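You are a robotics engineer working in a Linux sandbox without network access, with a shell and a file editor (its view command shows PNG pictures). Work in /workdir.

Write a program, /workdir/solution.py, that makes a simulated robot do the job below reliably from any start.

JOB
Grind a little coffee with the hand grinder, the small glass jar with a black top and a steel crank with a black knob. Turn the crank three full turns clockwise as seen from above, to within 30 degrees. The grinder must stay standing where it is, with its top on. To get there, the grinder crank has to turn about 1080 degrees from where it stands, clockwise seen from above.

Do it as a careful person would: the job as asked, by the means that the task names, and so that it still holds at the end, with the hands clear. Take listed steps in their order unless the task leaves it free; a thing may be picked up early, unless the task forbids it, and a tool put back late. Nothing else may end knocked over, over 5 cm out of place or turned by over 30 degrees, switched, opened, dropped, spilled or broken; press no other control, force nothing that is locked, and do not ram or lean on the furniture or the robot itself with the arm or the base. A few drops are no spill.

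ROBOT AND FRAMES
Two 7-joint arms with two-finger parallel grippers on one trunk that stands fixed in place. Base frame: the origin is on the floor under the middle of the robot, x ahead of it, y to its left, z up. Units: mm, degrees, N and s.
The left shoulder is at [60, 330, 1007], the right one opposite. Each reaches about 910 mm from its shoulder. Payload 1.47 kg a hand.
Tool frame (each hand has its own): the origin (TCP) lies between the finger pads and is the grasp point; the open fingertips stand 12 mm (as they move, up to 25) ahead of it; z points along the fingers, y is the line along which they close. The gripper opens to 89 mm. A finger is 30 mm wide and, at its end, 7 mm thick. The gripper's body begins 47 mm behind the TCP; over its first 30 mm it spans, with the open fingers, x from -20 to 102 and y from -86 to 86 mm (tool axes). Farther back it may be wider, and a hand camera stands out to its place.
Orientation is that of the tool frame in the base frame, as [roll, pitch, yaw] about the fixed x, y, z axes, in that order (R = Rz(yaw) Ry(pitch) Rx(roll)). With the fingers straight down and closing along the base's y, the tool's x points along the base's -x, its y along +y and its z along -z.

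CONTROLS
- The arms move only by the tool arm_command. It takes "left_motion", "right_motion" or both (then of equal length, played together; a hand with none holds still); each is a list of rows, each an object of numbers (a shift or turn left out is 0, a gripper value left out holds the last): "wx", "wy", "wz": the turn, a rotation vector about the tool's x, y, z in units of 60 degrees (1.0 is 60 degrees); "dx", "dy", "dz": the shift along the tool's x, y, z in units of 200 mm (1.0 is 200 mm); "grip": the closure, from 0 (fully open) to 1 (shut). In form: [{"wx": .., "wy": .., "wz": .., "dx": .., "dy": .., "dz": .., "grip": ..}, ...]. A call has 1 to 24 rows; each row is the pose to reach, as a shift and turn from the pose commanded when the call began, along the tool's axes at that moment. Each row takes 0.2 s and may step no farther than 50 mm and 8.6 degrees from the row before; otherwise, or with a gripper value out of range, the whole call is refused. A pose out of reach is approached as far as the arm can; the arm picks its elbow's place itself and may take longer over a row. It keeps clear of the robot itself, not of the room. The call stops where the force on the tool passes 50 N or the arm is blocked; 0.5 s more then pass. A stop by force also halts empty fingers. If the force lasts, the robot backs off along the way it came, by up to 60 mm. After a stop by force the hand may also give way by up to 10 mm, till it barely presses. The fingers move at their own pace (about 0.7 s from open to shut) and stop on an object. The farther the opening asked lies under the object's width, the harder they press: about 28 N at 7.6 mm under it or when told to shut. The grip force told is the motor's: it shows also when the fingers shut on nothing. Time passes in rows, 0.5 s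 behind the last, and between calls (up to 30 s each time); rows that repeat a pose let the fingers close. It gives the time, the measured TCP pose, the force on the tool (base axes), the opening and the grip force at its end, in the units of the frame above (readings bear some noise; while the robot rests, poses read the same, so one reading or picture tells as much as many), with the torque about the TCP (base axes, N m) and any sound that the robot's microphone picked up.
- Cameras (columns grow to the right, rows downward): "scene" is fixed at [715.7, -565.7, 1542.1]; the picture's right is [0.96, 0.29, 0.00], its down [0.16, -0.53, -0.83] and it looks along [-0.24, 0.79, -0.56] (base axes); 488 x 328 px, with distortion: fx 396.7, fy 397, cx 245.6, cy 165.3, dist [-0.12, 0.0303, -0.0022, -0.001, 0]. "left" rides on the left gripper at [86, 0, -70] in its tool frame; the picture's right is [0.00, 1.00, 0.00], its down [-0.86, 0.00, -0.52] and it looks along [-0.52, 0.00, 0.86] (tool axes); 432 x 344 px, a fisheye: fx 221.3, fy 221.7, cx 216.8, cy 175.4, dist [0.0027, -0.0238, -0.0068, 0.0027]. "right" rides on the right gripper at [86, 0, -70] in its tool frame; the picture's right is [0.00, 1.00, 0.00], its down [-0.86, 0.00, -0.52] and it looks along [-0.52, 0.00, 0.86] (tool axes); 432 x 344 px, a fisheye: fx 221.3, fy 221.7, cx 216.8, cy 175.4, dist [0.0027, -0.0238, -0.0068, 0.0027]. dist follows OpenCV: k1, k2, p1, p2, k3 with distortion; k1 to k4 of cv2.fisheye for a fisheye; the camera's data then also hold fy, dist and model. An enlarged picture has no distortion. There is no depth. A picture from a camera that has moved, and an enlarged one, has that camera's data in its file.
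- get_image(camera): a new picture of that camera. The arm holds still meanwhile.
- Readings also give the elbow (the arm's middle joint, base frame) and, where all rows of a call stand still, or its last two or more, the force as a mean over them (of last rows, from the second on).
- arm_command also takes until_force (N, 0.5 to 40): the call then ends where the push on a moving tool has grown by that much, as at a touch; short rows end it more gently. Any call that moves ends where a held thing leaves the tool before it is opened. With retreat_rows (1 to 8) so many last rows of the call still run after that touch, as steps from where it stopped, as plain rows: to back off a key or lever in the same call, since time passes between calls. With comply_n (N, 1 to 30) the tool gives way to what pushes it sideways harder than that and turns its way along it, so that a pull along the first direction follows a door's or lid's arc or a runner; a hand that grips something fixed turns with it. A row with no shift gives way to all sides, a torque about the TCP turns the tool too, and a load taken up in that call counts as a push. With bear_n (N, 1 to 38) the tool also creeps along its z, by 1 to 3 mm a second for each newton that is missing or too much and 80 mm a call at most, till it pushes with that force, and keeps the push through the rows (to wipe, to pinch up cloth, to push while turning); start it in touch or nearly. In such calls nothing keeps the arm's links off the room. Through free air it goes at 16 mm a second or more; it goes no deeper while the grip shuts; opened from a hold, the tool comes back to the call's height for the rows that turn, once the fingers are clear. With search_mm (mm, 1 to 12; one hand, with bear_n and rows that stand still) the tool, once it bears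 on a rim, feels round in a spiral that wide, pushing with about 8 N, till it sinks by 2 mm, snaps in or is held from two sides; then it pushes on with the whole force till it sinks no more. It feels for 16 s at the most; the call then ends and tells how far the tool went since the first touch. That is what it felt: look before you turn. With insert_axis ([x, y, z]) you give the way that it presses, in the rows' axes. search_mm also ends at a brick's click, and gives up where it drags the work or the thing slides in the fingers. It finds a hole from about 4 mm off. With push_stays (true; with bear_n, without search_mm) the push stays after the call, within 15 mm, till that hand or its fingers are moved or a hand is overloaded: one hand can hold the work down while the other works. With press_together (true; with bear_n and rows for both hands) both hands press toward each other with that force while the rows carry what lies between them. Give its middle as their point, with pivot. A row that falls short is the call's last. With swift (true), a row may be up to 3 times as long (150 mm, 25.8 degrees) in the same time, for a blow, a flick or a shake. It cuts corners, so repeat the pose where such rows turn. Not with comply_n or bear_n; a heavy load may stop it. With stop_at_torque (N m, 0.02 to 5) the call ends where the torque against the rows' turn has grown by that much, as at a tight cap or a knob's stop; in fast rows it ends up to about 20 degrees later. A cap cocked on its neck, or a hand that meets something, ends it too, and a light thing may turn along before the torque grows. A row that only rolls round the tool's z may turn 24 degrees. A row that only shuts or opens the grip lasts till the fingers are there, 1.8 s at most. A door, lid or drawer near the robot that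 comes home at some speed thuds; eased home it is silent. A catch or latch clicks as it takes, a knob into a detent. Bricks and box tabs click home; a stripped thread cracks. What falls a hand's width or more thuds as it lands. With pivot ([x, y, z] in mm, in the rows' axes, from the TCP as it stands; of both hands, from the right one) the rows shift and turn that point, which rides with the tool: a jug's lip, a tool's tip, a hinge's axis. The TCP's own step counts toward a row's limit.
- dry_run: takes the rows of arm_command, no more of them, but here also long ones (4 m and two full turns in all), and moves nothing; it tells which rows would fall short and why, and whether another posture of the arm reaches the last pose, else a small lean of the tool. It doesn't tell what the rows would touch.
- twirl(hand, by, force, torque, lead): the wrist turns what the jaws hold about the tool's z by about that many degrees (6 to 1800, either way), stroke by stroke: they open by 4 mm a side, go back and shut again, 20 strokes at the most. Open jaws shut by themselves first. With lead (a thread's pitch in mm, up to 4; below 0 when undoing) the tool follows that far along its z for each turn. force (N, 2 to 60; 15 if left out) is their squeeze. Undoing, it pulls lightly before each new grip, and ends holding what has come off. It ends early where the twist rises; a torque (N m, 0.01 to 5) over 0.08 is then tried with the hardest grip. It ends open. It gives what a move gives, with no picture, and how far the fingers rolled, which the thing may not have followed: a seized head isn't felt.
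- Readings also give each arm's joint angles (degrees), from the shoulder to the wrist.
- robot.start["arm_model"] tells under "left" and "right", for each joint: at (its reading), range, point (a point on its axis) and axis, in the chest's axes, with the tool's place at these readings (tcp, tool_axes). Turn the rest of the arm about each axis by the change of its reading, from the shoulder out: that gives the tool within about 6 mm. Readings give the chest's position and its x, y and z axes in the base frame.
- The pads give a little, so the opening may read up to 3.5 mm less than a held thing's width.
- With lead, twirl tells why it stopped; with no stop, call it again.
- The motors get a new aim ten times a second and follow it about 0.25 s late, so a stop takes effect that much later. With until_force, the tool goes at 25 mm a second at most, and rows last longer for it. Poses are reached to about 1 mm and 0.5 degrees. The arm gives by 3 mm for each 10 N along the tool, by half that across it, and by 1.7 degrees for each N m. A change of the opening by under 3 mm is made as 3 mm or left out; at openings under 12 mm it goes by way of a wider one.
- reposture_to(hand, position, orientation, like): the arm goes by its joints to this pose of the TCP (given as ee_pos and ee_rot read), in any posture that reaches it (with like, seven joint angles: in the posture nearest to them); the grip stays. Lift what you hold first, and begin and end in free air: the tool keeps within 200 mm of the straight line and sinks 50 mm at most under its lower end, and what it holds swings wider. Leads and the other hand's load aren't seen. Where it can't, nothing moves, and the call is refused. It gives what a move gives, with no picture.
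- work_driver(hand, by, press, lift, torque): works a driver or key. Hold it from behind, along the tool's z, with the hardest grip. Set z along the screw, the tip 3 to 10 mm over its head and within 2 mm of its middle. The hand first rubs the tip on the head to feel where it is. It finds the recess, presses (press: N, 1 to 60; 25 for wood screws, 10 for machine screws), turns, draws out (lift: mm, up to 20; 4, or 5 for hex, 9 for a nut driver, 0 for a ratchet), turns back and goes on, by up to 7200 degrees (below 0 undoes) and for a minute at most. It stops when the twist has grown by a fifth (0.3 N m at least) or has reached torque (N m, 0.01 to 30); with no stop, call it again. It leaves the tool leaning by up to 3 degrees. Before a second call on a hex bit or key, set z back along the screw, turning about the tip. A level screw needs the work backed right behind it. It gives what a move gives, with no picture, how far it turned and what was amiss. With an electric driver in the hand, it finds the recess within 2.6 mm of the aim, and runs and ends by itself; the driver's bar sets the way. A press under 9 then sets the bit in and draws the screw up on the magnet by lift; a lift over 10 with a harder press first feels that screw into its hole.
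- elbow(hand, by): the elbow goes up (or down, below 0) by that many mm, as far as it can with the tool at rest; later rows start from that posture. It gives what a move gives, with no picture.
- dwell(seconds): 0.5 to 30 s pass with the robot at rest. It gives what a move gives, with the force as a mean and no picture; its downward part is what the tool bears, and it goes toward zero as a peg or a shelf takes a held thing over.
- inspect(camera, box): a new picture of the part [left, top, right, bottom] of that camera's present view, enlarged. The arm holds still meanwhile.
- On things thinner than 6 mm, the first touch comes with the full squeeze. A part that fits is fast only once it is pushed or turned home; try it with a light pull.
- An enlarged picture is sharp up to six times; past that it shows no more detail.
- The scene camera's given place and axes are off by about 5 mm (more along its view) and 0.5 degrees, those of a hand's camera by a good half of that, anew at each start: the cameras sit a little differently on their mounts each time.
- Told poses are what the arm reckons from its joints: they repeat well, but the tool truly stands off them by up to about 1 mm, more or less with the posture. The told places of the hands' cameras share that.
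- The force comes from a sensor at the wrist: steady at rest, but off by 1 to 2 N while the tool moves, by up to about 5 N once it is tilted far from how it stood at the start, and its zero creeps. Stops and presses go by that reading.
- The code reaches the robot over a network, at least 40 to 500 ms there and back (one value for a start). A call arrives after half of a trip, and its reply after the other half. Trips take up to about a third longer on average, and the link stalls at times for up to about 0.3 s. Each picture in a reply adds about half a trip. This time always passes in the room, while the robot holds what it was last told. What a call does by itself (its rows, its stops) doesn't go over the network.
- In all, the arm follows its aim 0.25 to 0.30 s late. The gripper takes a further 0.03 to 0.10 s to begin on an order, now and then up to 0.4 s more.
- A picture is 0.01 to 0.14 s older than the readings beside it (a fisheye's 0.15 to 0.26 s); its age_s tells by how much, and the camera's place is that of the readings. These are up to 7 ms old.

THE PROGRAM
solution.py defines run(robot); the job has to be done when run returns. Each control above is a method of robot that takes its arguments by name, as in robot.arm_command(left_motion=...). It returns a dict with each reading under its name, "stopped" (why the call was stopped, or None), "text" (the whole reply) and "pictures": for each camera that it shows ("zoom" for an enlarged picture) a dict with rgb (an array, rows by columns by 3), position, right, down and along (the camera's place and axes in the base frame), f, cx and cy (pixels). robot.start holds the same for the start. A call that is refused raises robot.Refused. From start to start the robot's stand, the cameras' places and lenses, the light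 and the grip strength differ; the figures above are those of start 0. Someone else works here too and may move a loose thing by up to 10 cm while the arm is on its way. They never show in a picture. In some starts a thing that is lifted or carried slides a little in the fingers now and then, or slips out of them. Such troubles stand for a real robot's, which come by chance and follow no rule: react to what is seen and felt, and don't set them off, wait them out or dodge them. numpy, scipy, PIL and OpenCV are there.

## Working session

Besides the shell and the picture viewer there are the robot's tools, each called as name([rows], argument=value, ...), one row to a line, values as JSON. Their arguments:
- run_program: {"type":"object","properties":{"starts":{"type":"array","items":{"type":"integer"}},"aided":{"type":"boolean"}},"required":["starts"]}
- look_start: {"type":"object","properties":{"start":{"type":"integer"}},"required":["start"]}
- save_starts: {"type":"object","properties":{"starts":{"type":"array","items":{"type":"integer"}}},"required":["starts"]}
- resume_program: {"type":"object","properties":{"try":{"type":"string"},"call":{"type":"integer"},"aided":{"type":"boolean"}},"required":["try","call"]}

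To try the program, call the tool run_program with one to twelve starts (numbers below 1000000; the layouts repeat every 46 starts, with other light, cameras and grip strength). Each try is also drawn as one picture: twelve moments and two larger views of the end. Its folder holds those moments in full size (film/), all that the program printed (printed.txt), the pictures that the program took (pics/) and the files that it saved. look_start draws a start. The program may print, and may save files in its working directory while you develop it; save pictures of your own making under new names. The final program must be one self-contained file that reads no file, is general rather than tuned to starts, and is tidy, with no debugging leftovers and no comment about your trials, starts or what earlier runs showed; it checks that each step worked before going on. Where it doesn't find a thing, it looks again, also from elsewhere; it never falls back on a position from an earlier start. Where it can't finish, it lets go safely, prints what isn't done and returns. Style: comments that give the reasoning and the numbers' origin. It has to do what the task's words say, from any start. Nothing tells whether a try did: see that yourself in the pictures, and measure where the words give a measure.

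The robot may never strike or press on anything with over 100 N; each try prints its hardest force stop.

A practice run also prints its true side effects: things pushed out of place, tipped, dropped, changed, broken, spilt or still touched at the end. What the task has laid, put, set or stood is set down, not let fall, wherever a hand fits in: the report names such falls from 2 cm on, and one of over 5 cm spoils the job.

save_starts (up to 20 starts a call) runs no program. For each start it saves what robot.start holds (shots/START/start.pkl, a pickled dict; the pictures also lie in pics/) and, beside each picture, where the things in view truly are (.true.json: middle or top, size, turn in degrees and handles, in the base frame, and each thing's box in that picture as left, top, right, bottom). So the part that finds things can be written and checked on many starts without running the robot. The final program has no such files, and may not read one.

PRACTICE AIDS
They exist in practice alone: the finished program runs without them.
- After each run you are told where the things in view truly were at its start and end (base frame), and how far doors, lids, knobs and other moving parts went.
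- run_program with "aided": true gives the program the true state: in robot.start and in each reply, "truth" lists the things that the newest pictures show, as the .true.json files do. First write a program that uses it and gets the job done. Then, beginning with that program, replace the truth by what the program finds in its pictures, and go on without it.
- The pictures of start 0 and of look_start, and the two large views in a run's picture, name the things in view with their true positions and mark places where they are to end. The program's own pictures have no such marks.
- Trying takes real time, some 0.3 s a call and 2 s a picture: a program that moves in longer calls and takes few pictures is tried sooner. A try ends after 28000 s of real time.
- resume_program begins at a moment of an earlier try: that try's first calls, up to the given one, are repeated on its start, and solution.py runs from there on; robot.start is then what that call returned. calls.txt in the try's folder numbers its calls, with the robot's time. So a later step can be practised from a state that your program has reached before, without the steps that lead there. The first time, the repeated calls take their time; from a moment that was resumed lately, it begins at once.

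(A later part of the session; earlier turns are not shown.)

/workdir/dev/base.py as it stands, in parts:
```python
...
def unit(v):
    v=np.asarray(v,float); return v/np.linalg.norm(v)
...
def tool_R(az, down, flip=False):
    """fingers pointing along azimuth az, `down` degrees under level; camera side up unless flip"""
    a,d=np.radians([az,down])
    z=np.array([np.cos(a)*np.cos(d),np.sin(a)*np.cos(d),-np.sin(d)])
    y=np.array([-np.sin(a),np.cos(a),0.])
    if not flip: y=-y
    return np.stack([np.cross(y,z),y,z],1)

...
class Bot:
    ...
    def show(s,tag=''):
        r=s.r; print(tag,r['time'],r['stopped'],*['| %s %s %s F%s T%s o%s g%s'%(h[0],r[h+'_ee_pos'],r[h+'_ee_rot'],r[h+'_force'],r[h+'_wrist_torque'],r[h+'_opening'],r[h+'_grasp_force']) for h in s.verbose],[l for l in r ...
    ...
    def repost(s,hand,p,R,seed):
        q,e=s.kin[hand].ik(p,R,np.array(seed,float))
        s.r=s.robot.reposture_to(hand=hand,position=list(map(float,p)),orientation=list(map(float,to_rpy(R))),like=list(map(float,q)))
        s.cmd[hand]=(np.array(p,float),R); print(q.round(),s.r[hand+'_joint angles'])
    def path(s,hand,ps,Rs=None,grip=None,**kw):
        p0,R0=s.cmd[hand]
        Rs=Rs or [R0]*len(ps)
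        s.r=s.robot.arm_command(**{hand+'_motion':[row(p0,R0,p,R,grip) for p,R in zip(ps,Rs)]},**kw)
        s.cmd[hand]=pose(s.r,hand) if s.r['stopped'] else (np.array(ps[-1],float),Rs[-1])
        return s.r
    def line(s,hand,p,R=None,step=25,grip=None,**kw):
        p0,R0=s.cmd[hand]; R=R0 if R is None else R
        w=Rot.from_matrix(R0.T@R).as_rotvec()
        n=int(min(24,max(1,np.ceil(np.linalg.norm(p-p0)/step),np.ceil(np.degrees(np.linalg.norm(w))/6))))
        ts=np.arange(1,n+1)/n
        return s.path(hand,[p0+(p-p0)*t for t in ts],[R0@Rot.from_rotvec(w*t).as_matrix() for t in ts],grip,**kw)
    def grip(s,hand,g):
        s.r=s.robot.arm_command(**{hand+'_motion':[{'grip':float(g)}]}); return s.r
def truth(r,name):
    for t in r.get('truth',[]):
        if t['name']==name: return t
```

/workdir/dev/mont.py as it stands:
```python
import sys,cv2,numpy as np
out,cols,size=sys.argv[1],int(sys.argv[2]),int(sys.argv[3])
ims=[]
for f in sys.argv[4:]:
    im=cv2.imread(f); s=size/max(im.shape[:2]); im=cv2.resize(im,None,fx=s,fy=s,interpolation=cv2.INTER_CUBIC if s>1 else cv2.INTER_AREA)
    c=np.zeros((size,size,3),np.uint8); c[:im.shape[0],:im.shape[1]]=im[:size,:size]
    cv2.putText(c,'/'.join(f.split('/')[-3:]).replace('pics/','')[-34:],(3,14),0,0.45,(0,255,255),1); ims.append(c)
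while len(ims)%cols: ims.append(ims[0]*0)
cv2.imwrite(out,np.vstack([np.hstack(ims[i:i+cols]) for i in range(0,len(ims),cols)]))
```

```bash
cd /workdir; grep -v '^\[{' runs/006_start4/printed.txt | cut -c1-250; ls runs/006_start4/pics/*.png; python3 dev/mont.py /tmp/a.png 3 600 runs/006_start4/pics/00[1-9]_left.png runs/006_start4/pics/*zoom.png
```

```text
[25. 25. -0. 90. -0. 14.  0.] [24.5, 25.3, 0.5, 90.4, 0.4, 14.4, -0.6]
 3.7 None | l [742.4, 11.8, 1070.3] [179.7, -50.0, -25.0] F[-0.2, -0.4, 0.2] T[0.05, 0.0, 0.04] o88.9 g0.0 []
 9.9 None | l [792.8, 24.9, 984.0] [179.8, -50.0, -24.7] F[0.1, -0.3, 0.6] T[0.06, 0.07, 0.01] o0.0 g21.0 []
-24 11.6 None | l [790.1, 19.2, 984.1] [179.9, -50.0, -24.7] F[-0.2, 0.2, 0.5] T[0.02, 0.04, -0.02] o0.0 g21.0 []
[('grinder crank', -0.7, [772.0, 2.0, 963.0], [720.0, 50.0, 941.0], None), ('coffee grinder', None, [720.0, 50.0, 906.0], None, None), ('grinder jar', None, [720.0, 50.0, 836.0], None, None)]
-28 13.7 None | l [787.5, 13.3, 984.0] [179.8, -50.0, -24.7] F[0.2, 0.2, 0.3] T[0.0, 0.05, -0.05] o0.0 g20.5 []
[('grinder crank', -5.2, [768.0, -2.0, 963.0], [720.0, 50.0, 941.0], None), ('coffee grinder', None, [720.0, 50.0, 906.0], None, None), ('grinder jar', None, [720.0, 50.0, 836.0], None, None)]
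-32 15.8 None | l [785.0, 8.4, 984.2] [179.8, -50.0, -24.7] F[0.3, -0.3, 0.4] T[0.06, 0.06, 0.02] o0.0 g20.3 []
[('grinder crank', -9.2, [764.0, -5.0, 963.0], [720.0, 50.0, 941.0], None), ('coffee grinder', None, [720.0, 50.0, 906.0], None, None), ('grinder jar', None, [720.0, 50.0, 836.0], None, None)]
-36 17.9 None | l [781.3, 3.3, 984.3] [179.8, -50.0, -24.7] F[-0.1, -0.2, 0.3] T[0.04, 0.02, 0.02] o0.0 g20.0 []
[('grinder crank', -13.6, [760.0, -8.0, 963.0], [720.0, 50.0, 941.0], None), ('coffee grinder', None, [720.0, 50.0, 906.0], None, None), ('grinder jar', None, [720.0, 50.0, 836.0], None, None)]
-40 20.0 None | l [778.0, -1.8, 984.1] [179.8, -50.0, -24.7] F[-0.4, 0.2, 0.2] T[0.0, -0.03, -0.01] o0.0 g20.4 []
[('grinder crank', -17.9, [756.0, -11.0, 963.0], [720.0, 50.0, 941.0], None), ('coffee grinder', None, [720.0, 50.0, 906.0], None, None), ('grinder jar', None, [720.0, 50.0, 836.0], None, None)]
-44 22.1 None | l [774.3, -5.6, 984.0] [179.9, -50.0, -24.7] F[0.3, -0.1, 0.1] T[0.03, 0.03, 0.0] o0.0 g20.6 []
[('grinder crank', -21.2, [752.0, -13.0, 963.0], [720.0, 50.0, 941.0], None), ('coffee grinder', None, [720.0, 50.0, 906.0], None, None), ('grinder jar', None, [720.0, 50.0, 836.0], None, None)]
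-48 24.4 None | l [769.3, -10.2, 984.0] [179.8, -50.0, -24.7] F[0.1, 0.0, 0.3] T[0.03, 0.04, -0.02] o0.0 g20.6 []
[('grinder crank', -26.3, [746.0, -16.0, 963.0], [720.0, 50.0, 941.0], None), ('coffee grinder', None, [720.0, 50.0, 906.0], None, None), ('grinder jar', None, [720.0, 50.0, 836.0], None, None)]
runs/006_start4/pics/000_left.png
runs/006_start4/pics/000_right.png
runs/006_start4/pics/000_scene.png
runs/006_start4/pics/002_left.png
runs/006_start4/pics/009_left.png
runs/006_start4/pics/011_left.png
runs/006_start4/pics/013_left.png
runs/006_start4/pics/016_left.png
runs/006_start4/pics/018_left.png
runs/006_start4/pics/020_left.png
runs/006_start4/pics/023_left.png
runs/006_start4/pics/024_zoom.png
```

View /tmp/a.png

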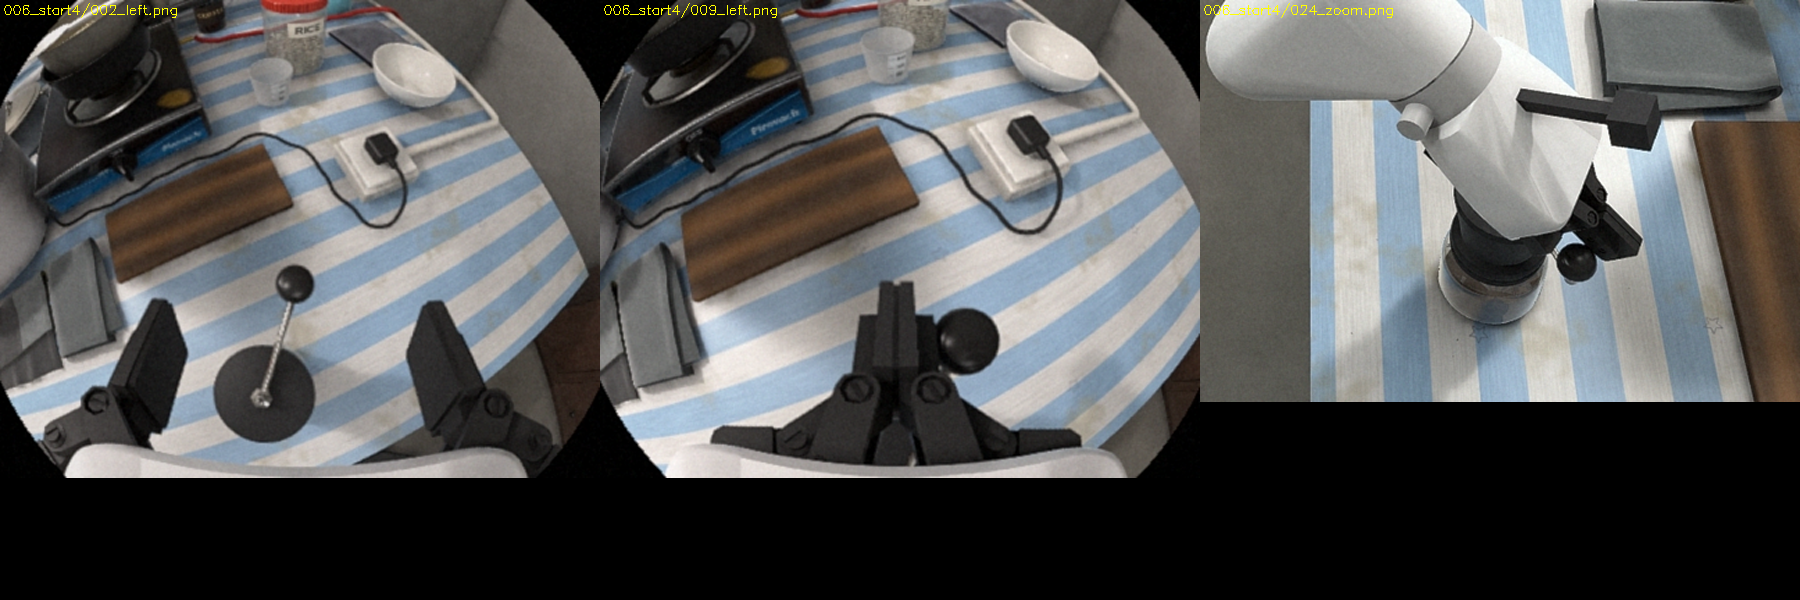

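```bash
cd /workdir; cat >> dev/base.py <<'E'

BOXES=[((-15.5,-7,-15),(15.5,7,25)),((-8,-14,-15),(8,14,16))]
def fdist(p): return min(np.linalg.norm(p-np.clip(p,lo,hi)) for lo,hi in BOXES)
def tcp_for(K,u,R,zlow):
    """TCP that touches the knob (centre K) from behind along level direction u"""
    low=np.array([-15.5,0,25]); z=zlow-(R@low)[2]
    h=unit([R[0,2],R[1,2],0])
    # middle of the section
    ds=np.arange(-60,60,0.5); ins=[d for d in ds if fdist(R.T@(h*d+[0,0,K[2]-z]))<13.5]
    mid=h*np.mean(ins)+[0,0,K[2]-z]
    d=0
    while fdist(R.T@(mid+u*d))<13.5: d+=0.1
    return K-mid-u*d
E
cat dev/base.py > solution.py; cat >> solution.py <<'E'
def run(robot):
    b=Bot(robot); b.verbose=('left',)
    t=truth(robot.start,'grinder crank'); piv=np.array(t['pivot']); piv[2]=0
    az=np.degrees(np.arctan2(piv[1]-330,piv[0]-60))
    R=tool_R(az,45)
    def D(a): return np.array([np.cos(np.radians(a)),np.sin(np.radians(a)),0])
    def K(a): return piv+86*D(a)+[0,0,970]
    def state():
        r=robot.get_image(camera='scene'); print('   ',[(t['name'][-5:],t.get('now'),t.get('pivot',t.get('centre')),t.get('yaw'),t.get('tilt')) for t in r['truth'] if 'grind' in t['name']]); return r
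    b.repost('left',piv+[0,0,1070]-D(az)*30,R,[25,40,0,80,0,10,0]); b.show()
    b.grip('left',1)
    r=robot.get_image(camera='left')
    t=truth(r,'grinder crank'); piv=np.array(t['pivot']); piv[2]=0
    d=np.array(t['handles'][0])-piv; a0=np.degrees(np.arctan2(d[1],d[0]))
    def T(a): return tcp_for(K(a),D(a-90-15),R,960)
    b.line('left',T(a0+10)+[0,0,50]); state(); b.line('left',T(a0+10),step=10); b.show()
    b.line('left',T(a0),step=3)
    for k in range(12):
        b.path('left',[T(a0-90*k-i*90/15) for i in range(1,16)]); b.show(-90*(k+1)); state()
        if k<4: robot.get_image(camera='left')
    b.line('left',T(a0+8),step=5); b.line('left',T(a0+8)+[0,0,60]); state()
E
```

```text
(no output)
```

run_program(starts=[3,5], aided=true)

```text
start 3: the program ran to its end; ended at 63 s after 38 calls; force stops 0; side effects: none; picture: runs/007_start3/film.png
truly, at the start (base frame, mm): grinder crank middle [823.0, 2.0, 963.0], turned to -0.0 degrees (shut 0.0, open 360.0)
truly, at the end (base frame, mm): grinder crank middle [822.0, 2.0, 963.0], turned to -1080.5 degrees (shut 0.0, open 360.0); coffee grinder middle [770.0, 50.0, 906.0], turned -90.0 degrees; grinder jar middle [770.0, 50.0, 836.0], turned -90.0 degrees; wooden board middle [1020.0, 70.0, 806.0], turned -90.0 degrees; rice cooker cord middle [1041.0, 9.0, 808.0]; rice cooker plug middle [975.0, -200.0, 839.0], turned -90.0 degrees; stove knob middle [1111.0, 138.0, 850.0], turned to 0.0 degrees (shut 0.0, open 160.0); hand towel middle [969.0, 283.0, 811.0], its own corners [[890.0, 237.0, 803.0], [900.0, 232.0, 808.0], [904.0, 215.0, 809.0], [891.0, 239.0, 821.0]], 29% lying open; measuring cup middle [1175.0, -120.0, 831.0], turned -90.0 degrees; saucepan middle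 [1271.0, 83.0, 966.0], turned -110.0 degrees
truly, parts that move: grinder crank turns from 0 (shut) to 360 (open) degrees: -0 at the start, -1080.5 to -0 on the way, -1080.5 at the end; stove knob turns from 0 (shut) to 160 (open) degrees: 0 at the start, 0 to 0 on the way, 0 at the end; rice cooker lid turns from 0 (shut) to 86 (open) degrees: 86 at the start, 86 to 86 on the way, 86 at the end
    [('crank', -360.4, [770.0, 50.0, 941.0], None, None), ('inder', None, [770.0, 50.0, 906.0], -90.0, 0), ('r jar', None, [770.0, 50.0, 836.0], -90.0, 0)]
-450 31.6 None | l [721.0, -35.8, 988.2] [179.9, -45.0, -21.4] F[-0.5, -0.6, -0.5] T[0.0, -0.07, 0.05] o0.0 g22.8 []
    [('crank', -449.7, [770.0, 50.0, 941.0], None, None), ('inder', None, [770.0, 50.0, 906.0], -90.0, 0), ('r jar', None, [770.0, 50.0, 836.0], -90.0, 0)]
-540 35.5 None | l [678.8, 96.8, 989.0] [179.8, -44.9, -21.4] F[-0.9, -0.5, -0.2] T[0.02, -0.12, 0.08] o0.0 g22.1 []
    [('crank', -540.4, [770.0, 50.0, 941.0], None, None), ('inder', None, [770.0, 50.0, 906.0], -90.0, 0), ('r jar', None, [770.0, 50.0, 836.0], -90.0, 0)]
-630 39.5 None | l [805.8, 140.4, 987.7] [179.9, -44.8, -21.4] F[-0.1, 0.1, -0.5] T[-0.01, -0.05, 0.03] o0.0 g22.9 []
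    [('crank', -628.7, [770.0, 50.0, 941.0], None, None), ('inder', None, [770.0, 50.0, 906.0], -90.0, 0), ('r jar', None, [770.0, 50.0, 836.0], -90.0, 0)]
-720 43.6 None | l [849.4, 9.4, 988.6] [179.9, -44.9, -21.4] F[-0.5, -0.3, -0.6] T[-0.01, -0.12, 0.06] o0.0 g22.1 []
    [('crank', -720.3, [770.0, 50.0, 941.0], None, None), ('inder', None, [770.0, 50.0, 906.0], -90.0, 0), ('r jar', None, [770.0, 50.0, 836.0], -90.0, 0)]
-810 47.5 None | l [720.5, -35.3, 989.0] [179.9, -45.0, -21.4] F[-0.2, 0.4, -0.4] T[-0.06, -0.06, -0.03] o0.0 g22.7 []
    [('crank', -809.6, [770.0, 50.0, 941.0], None, None), ('inder', None, [770.0, 50.0, 906.0], -90.0, 0), ('r jar', None, [770.0, 50.0, 836.0], -90.0, 0)]
-900 51.6 None | l [678.9, 97.5, 988.9] [179.9, -44.9, -21.4] F[-0.2, 0.3, -0.8] T[-0.06, -0.09, -0.02] o0.0 g22.9 []
    [('crank', -900.3, [770.0, 50.0, 941.0], None, None), ('inder', None, [770.0, 50.0, 906.0], -90.0, 0), ('r jar', None, [770.0, 50.0, 836.0], -90.0, 0)]
-990 55.6 None | l [805.5, 140.8, 988.0] [179.9, -44.8, -21.4] F[-0.3, 0.4, -0.2] T[-0.01, -0.06, 0.03] o0.0 g22.8 []
    [('crank', -988.1, [770.0, 50.0, 941.0], None, None), ('inder', None, [770.0, 50.0, 906.0], -90.0, 0), ('r jar', None, [770.0, 50.0, 836.0], -90.0, 0)]
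-1080 59.7 None | l [849.3, 9.4, 988.2] [179.9, -44.9, -21.4] F[-0.6, 0.1, -0.4] T[0.0, -0.1, 0.03] o0.0 g22.7 []
    [('crank', -1080.5, [770.0, 50.0, 941.0], None, None), ('inder', None, [770.0, 50.0, 906.0], -90.0, 0), ('r jar', None, [770.0, 50.0, 836.0], -90.0, 0)]
    [('crank', -1080.5, [770.0, 50.0, 941.0], None, None), ('inder', None, [770.0, 50.0, 906.0], -90.0, 0), ('r jar', None, [770.0, 50.0, 836.0], -90.0, 0)]

start 5: the program ran to its end; ended at 67 s after 38 calls; force stops 0; side effects: none; picture: runs/007_start5/film.png
truly, at the start (base frame, mm): grinder crank middle [723.0, 2.0, 963.0], turned to -0.0 degrees (shut 0.0, open 360.0)
truly, at the end (base frame, mm): grinder crank middle [723.0, 2.0, 963.0], turned to -1079.8 degrees (shut 0.0, open 360.0); coffee grinder middle [670.0, 50.0, 906.0], turned -90.0 degrees; grinder jar middle [670.0, 50.0, 836.0], turned -90.0 degrees; wooden board middle [920.0, 70.0, 806.0], turned -90.0 degrees; rice cooker cord middle [941.0, 9.0, 808.0]; rice cooker plug middle [875.0, -200.0, 839.0], turned -90.0 degrees; stove knob middle [1011.0, 138.0, 850.0], turned to 0.0 degrees (shut 0.0, open 160.0); hand towel middle [869.0, 283.0, 811.0], its own corners [[790.0, 237.0, 803.0], [800.0, 232.0, 808.0], [804.0, 215.0, 809.0], [791.0, 239.0, 821.0]], 29% lying open; measuring cup middle [1075.0, -120.0, 831.0], turned -90.0 degrees; saucepan middle [1171.0, 83.0, 966.0], turned -110.0 degrees; steel bowl middle [1188.0, 126.0, 988.0], turned -90.0 degrees
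truly, parts that move: grinder crank turns from 0 (shut) to 360 (open) degrees: -0 at the start, -1079.8 to -0 on the way, -1079.8 at the end; stove knob turns from 0 (shut) to 160 (open) degrees: 0 at the start, 0 to 0 on the way, 0 at the end; rice cooker lid turns from 0 (shut) to 86 (open) degrees: 86 at the start, 86 to 86 on the way, 86 at the end
   [('crank', -360.8, [670.0, 50.0, 941.0], None, None), ('inder', None, [670.0, 50.0, 906.0], -90.0, 0), ('r jar', None, [670.0, 50.0, 836.0], -90.0, 0)]
-450 34.0 None | l [621.3, -35.5, 988.2] [-179.9, -45.1, -24.9] F[-1.4, -2.0, 0.8] T[0.21, -0.07, 0.23] o0.0 g14.9 []
    [('crank', -450.1, [670.0, 50.0, 941.0], None, None), ('inder', None, [670.0, 50.0, 906.0], -90.0, 0), ('r jar', None, [670.0, 50.0, 836.0], -90.0, 0)]
-540 38.2 None | l [578.0, 96.5, 987.9] [-179.9, -45.1, -25.0] F[-1.0, -2.5, 0.5] T[0.26, -0.05, 0.27] o0.0 g14.7 []
    [('crank', -540.5, [670.0, 50.0, 941.0], None, None), ('inder', None, [670.0, 50.0, 906.0], -90.0, 0), ('r jar', None, [670.0, 50.0, 836.0], -90.0, 0)]
-630 42.5 None | l [705.6, 140.8, 987.6] [-179.9, -45.0, -24.9] F[-1.7, -1.6, 0.3] T[0.17, -0.14, 0.22] o0.0 g14.3 []
    [('crank', -629.7, [670.0, 50.0, 941.0], None, None), ('inder', None, [670.0, 50.0, 906.0], -90.0, 0), ('r jar', None, [670.0, 50.0, 836.0], -90.0, 0)]
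-720 46.7 None | l [749.6, 10.1, 988.1] [-179.8, -45.1, -24.9] F[-1.2, -1.8, 0.5] T[0.21, -0.09, 0.24] o0.0 g15.2 []
    [('crank', -720.1, [670.0, 50.0, 941.0], None, None), ('inder', None, [670.0, 50.0, 906.0], -90.0, 0), ('r jar', None, [670.0, 50.0, 836.0], -90.0, 0)]
-810 50.9 None | l [621.5, -35.7, 988.2] [-179.8, -45.2, -24.9] F[-1.5, -2.2, 0.8] T[0.22, -0.08, 0.25] o0.0 g15.3 []
    [('crank', -809.7, [670.0, 50.0, 941.0], None, None), ('inder', None, [670.0, 50.0, 906.0], -90.0, 0), ('r jar', None, [670.0, 50.0, 836.0], -90.0, 0)]
-900 55.2 None | l [578.5, 96.8, 988.4] [-179.9, -45.1, -24.9] F[-1.4, -2.0, 0.5] T[0.22, -0.1, 0.26] o0.0 g14.8 []
    [('crank', -900.1, [670.0, 50.0, 941.0], None, None), ('inder', None, [670.0, 50.0, 906.0], -90.0, 0), ('r jar', None, [670.0, 50.0, 836.0], -90.0, 0)]
-990 59.6 None | l [705.8, 141.2, 988.1] [-179.9, -45.1, -24.8] F[-1.5, -1.8, 0.5] T[0.19, -0.12, 0.24] o0.0 g14.7 []
    [('crank', -988.9, [670.0, 50.0, 941.0], None, None), ('inder', None, [670.0, 50.0, 906.0], -90.0, 0), ('r jar', None, [670.0, 50.0, 836.0], -90.0, 0)]
-1080 63.8 None | l [749.9, 10.4, 988.6] [-179.8, -45.1, -24.9] F[-1.2, -1.7, 0.8] T[0.2, -0.07, 0.22] o0.0 g14.8 []
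    [('crank', -1079.8, [670.0, 50.0, 941.0], None, None), ('inder', None, [670.0, 50.0, 906.0], -90.0, 0), ('r jar', None, [670.0, 50.0, 836.0], -90.0, 0)]
    [('crank', -1079.8, [670.0, 50.0, 941.0], None, None), ('inder', None, [670.0, 50.0, 906.0], -90.0, 0), ('r jar', None, [670.0, 50.0, 836.0], -90.0, 0)]
```

```bash
cd /workdir; python3 dev/mont.py /tmp/a.png 5 390 $(ls runs/007_start3/pics/*left.png | tail -5) $(ls runs/007_start5/pics/*left.png | tail -5)
```

```text
(no output)
```

View /tmp/a.png

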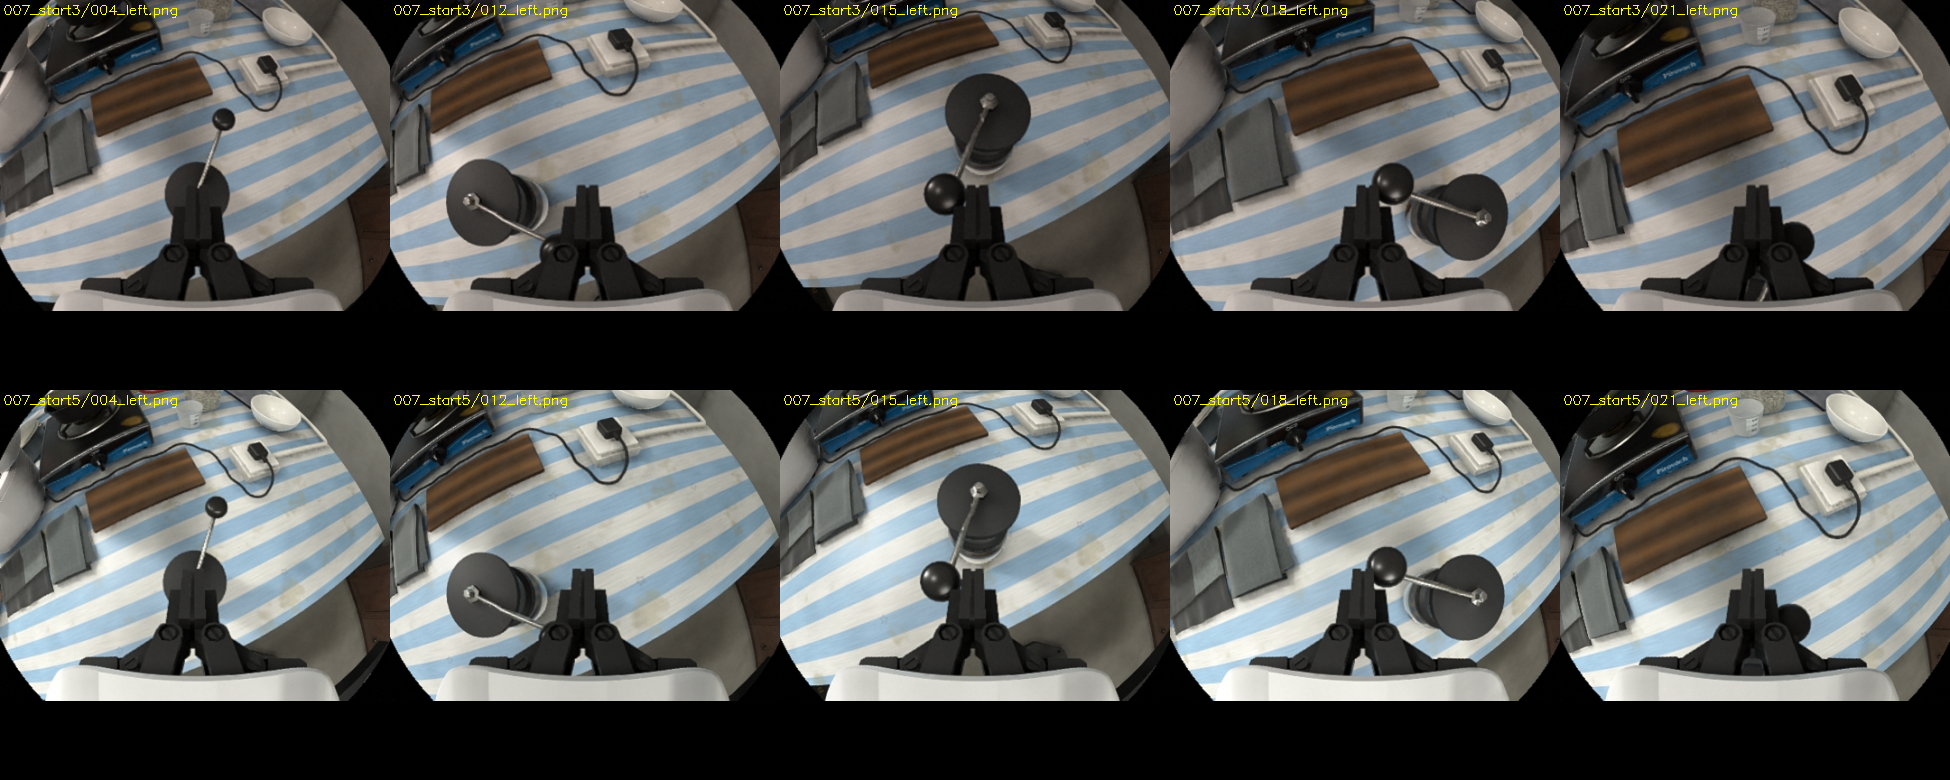

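View /tmp/m12.png

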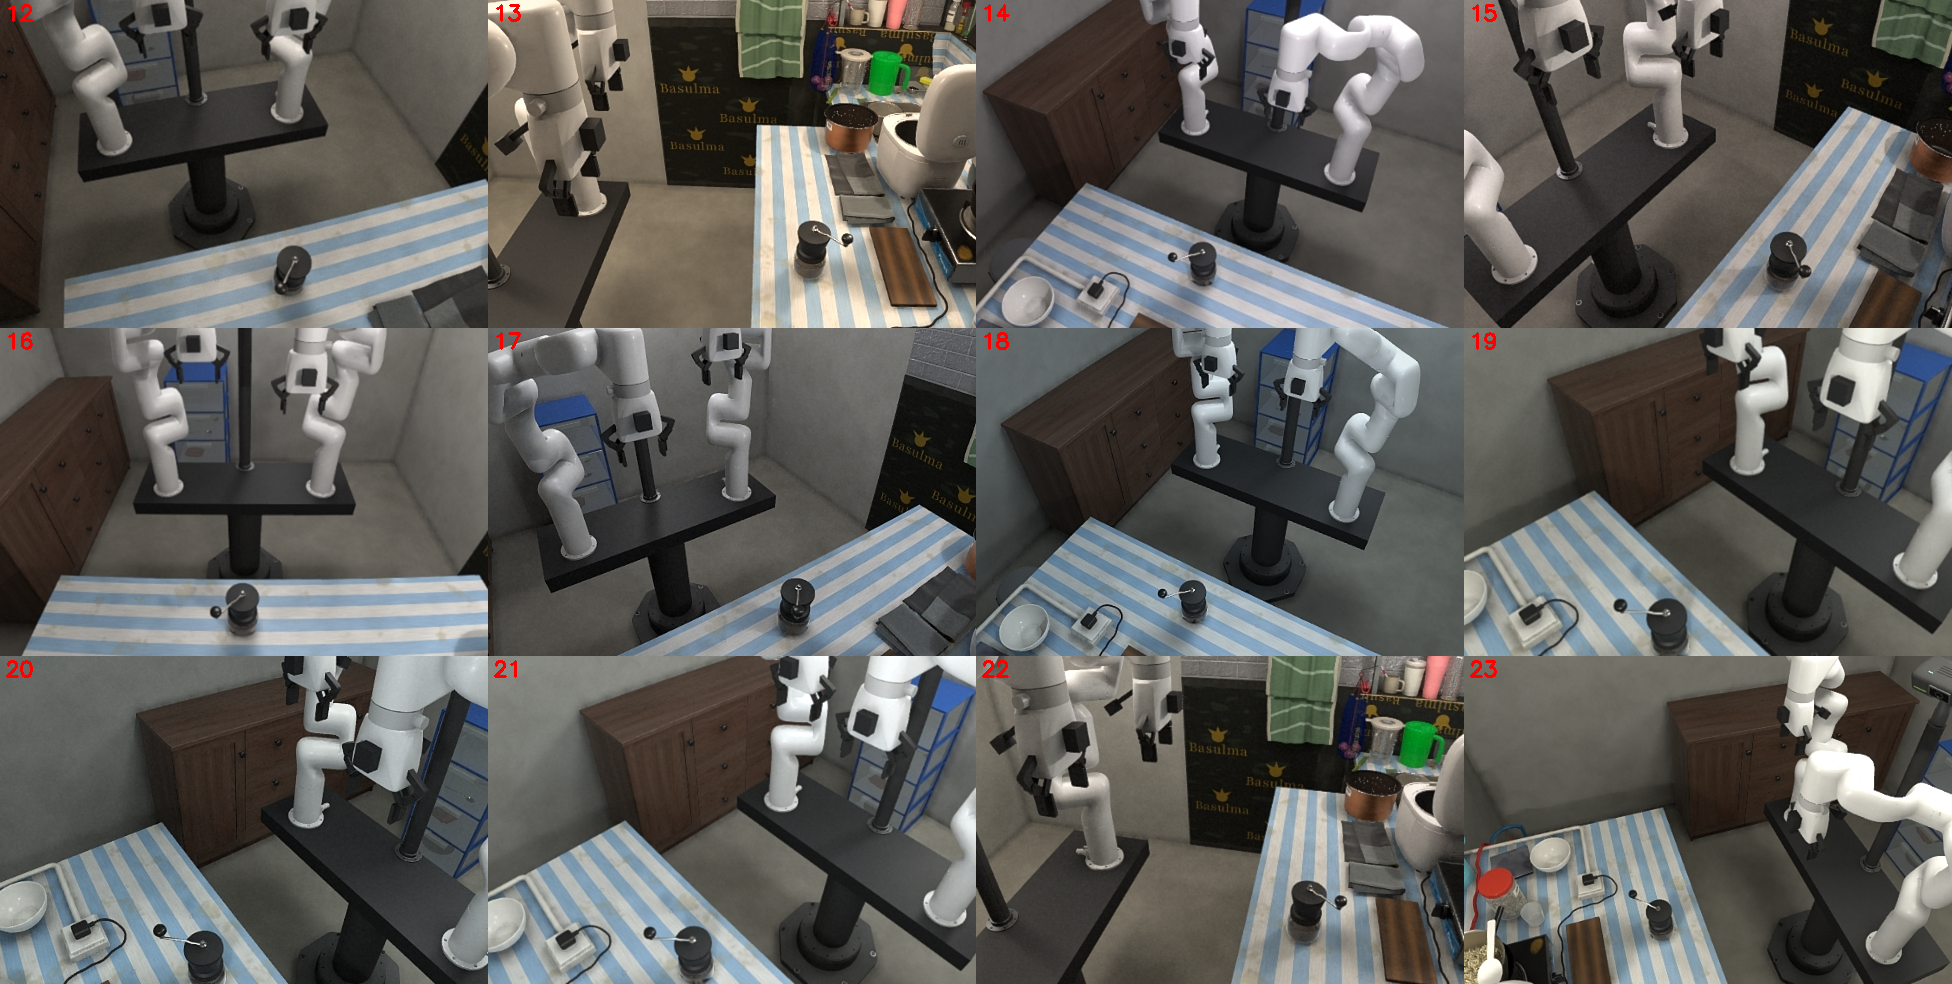

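```bash
cd /workdir; cat dev/base.py > solution.py; cat >> solution.py <<'E'
def run(robot):
    b=Bot(robot); b.verbose=('left',)
    rng=np.random.default_rng(int(abs(robot.start['pictures']['scene']['position'][0]*10)))
    data=[]
    t=truth(robot.start,'grinder crank'); piv=np.array(t['pivot']); piv[2]=0
    az=np.degrees(np.arctan2(piv[1]-330,piv[0]-60))
    R=tool_R(az,45)
    def D(a): return np.array([np.cos(np.radians(a)),np.sin(np.radians(a)),0])
    def K(a): return piv+err+86*D(a)+[0,0,970]
    def shot(tag):
        r=robot.get_image(camera='left'); data.append((tag,r)); return r
    def looks(tag):
        for i,(f,l,h) in enumerate(((-150,0,150),(-70,100,100),(-70,-100,100))):
            b.line('left',piv+D(az)*f+D(az+90)*l+[0,0,937+h],step=35); r=shot('%s%d'%(tag,i))
        return r
    b.line('right',b.cmd['right'][0]+[0,-150,0],step=35)
    b.repost('left',piv+[0,0,1087]-D(az)*150,R,[25,40,0,80,0,10,0])
    b.grip('left',1)
    r=looks('look')
    t=truth(r,'grinder crank'); piv=np.array(t['pivot']); piv[2]=0
    d=np.array(t['handles'][0])-piv; a0=np.degrees(np.arctan2(d[1],d[0]))
    err=7*D(rng.uniform(0,360)); dz=rng.choice([-7,0,7]); err[2]=dz; bias=rng.choice([0,10])
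    def T(a): return tcp_for(K(a),D(a-90-bias),R,956+dz)
    b.line('left',T(a0+20)+[0,0,55]); shot('hover'); b.line('left',T(a0+20),step=10,until_force=5); shot('down'); st=b.r['stopped']
    b.line('left',T(a0),step=4)
    n=int(rng.integers(7,13)); log=[]
    for k in range(n):
        b.path('left',[T(a0-60*k-i*5) for i in range(1,13)]); r=shot('lap%d'%k); t=truth(r,'grinder crank'); log.append(round(t['now']+60*(k+1)) if t else None)
    b.line('left',T(a0-60*n+10),step=5); b.line('left',T(a0-60*n+10)+[0,0,60]); r=looks('end')
    pickle.dump(data,open('data.pkl','wb'))
    print('err',err.round(),'bias',bias,st,log,[(t['name'][-5:],t.get('now'),t.get('pivot',t.get('centre')),t.get('yaw'),t.get('tilt')) for t in r['truth'] if 'grind' in t['name']])
E
```

```text
(no output)
```

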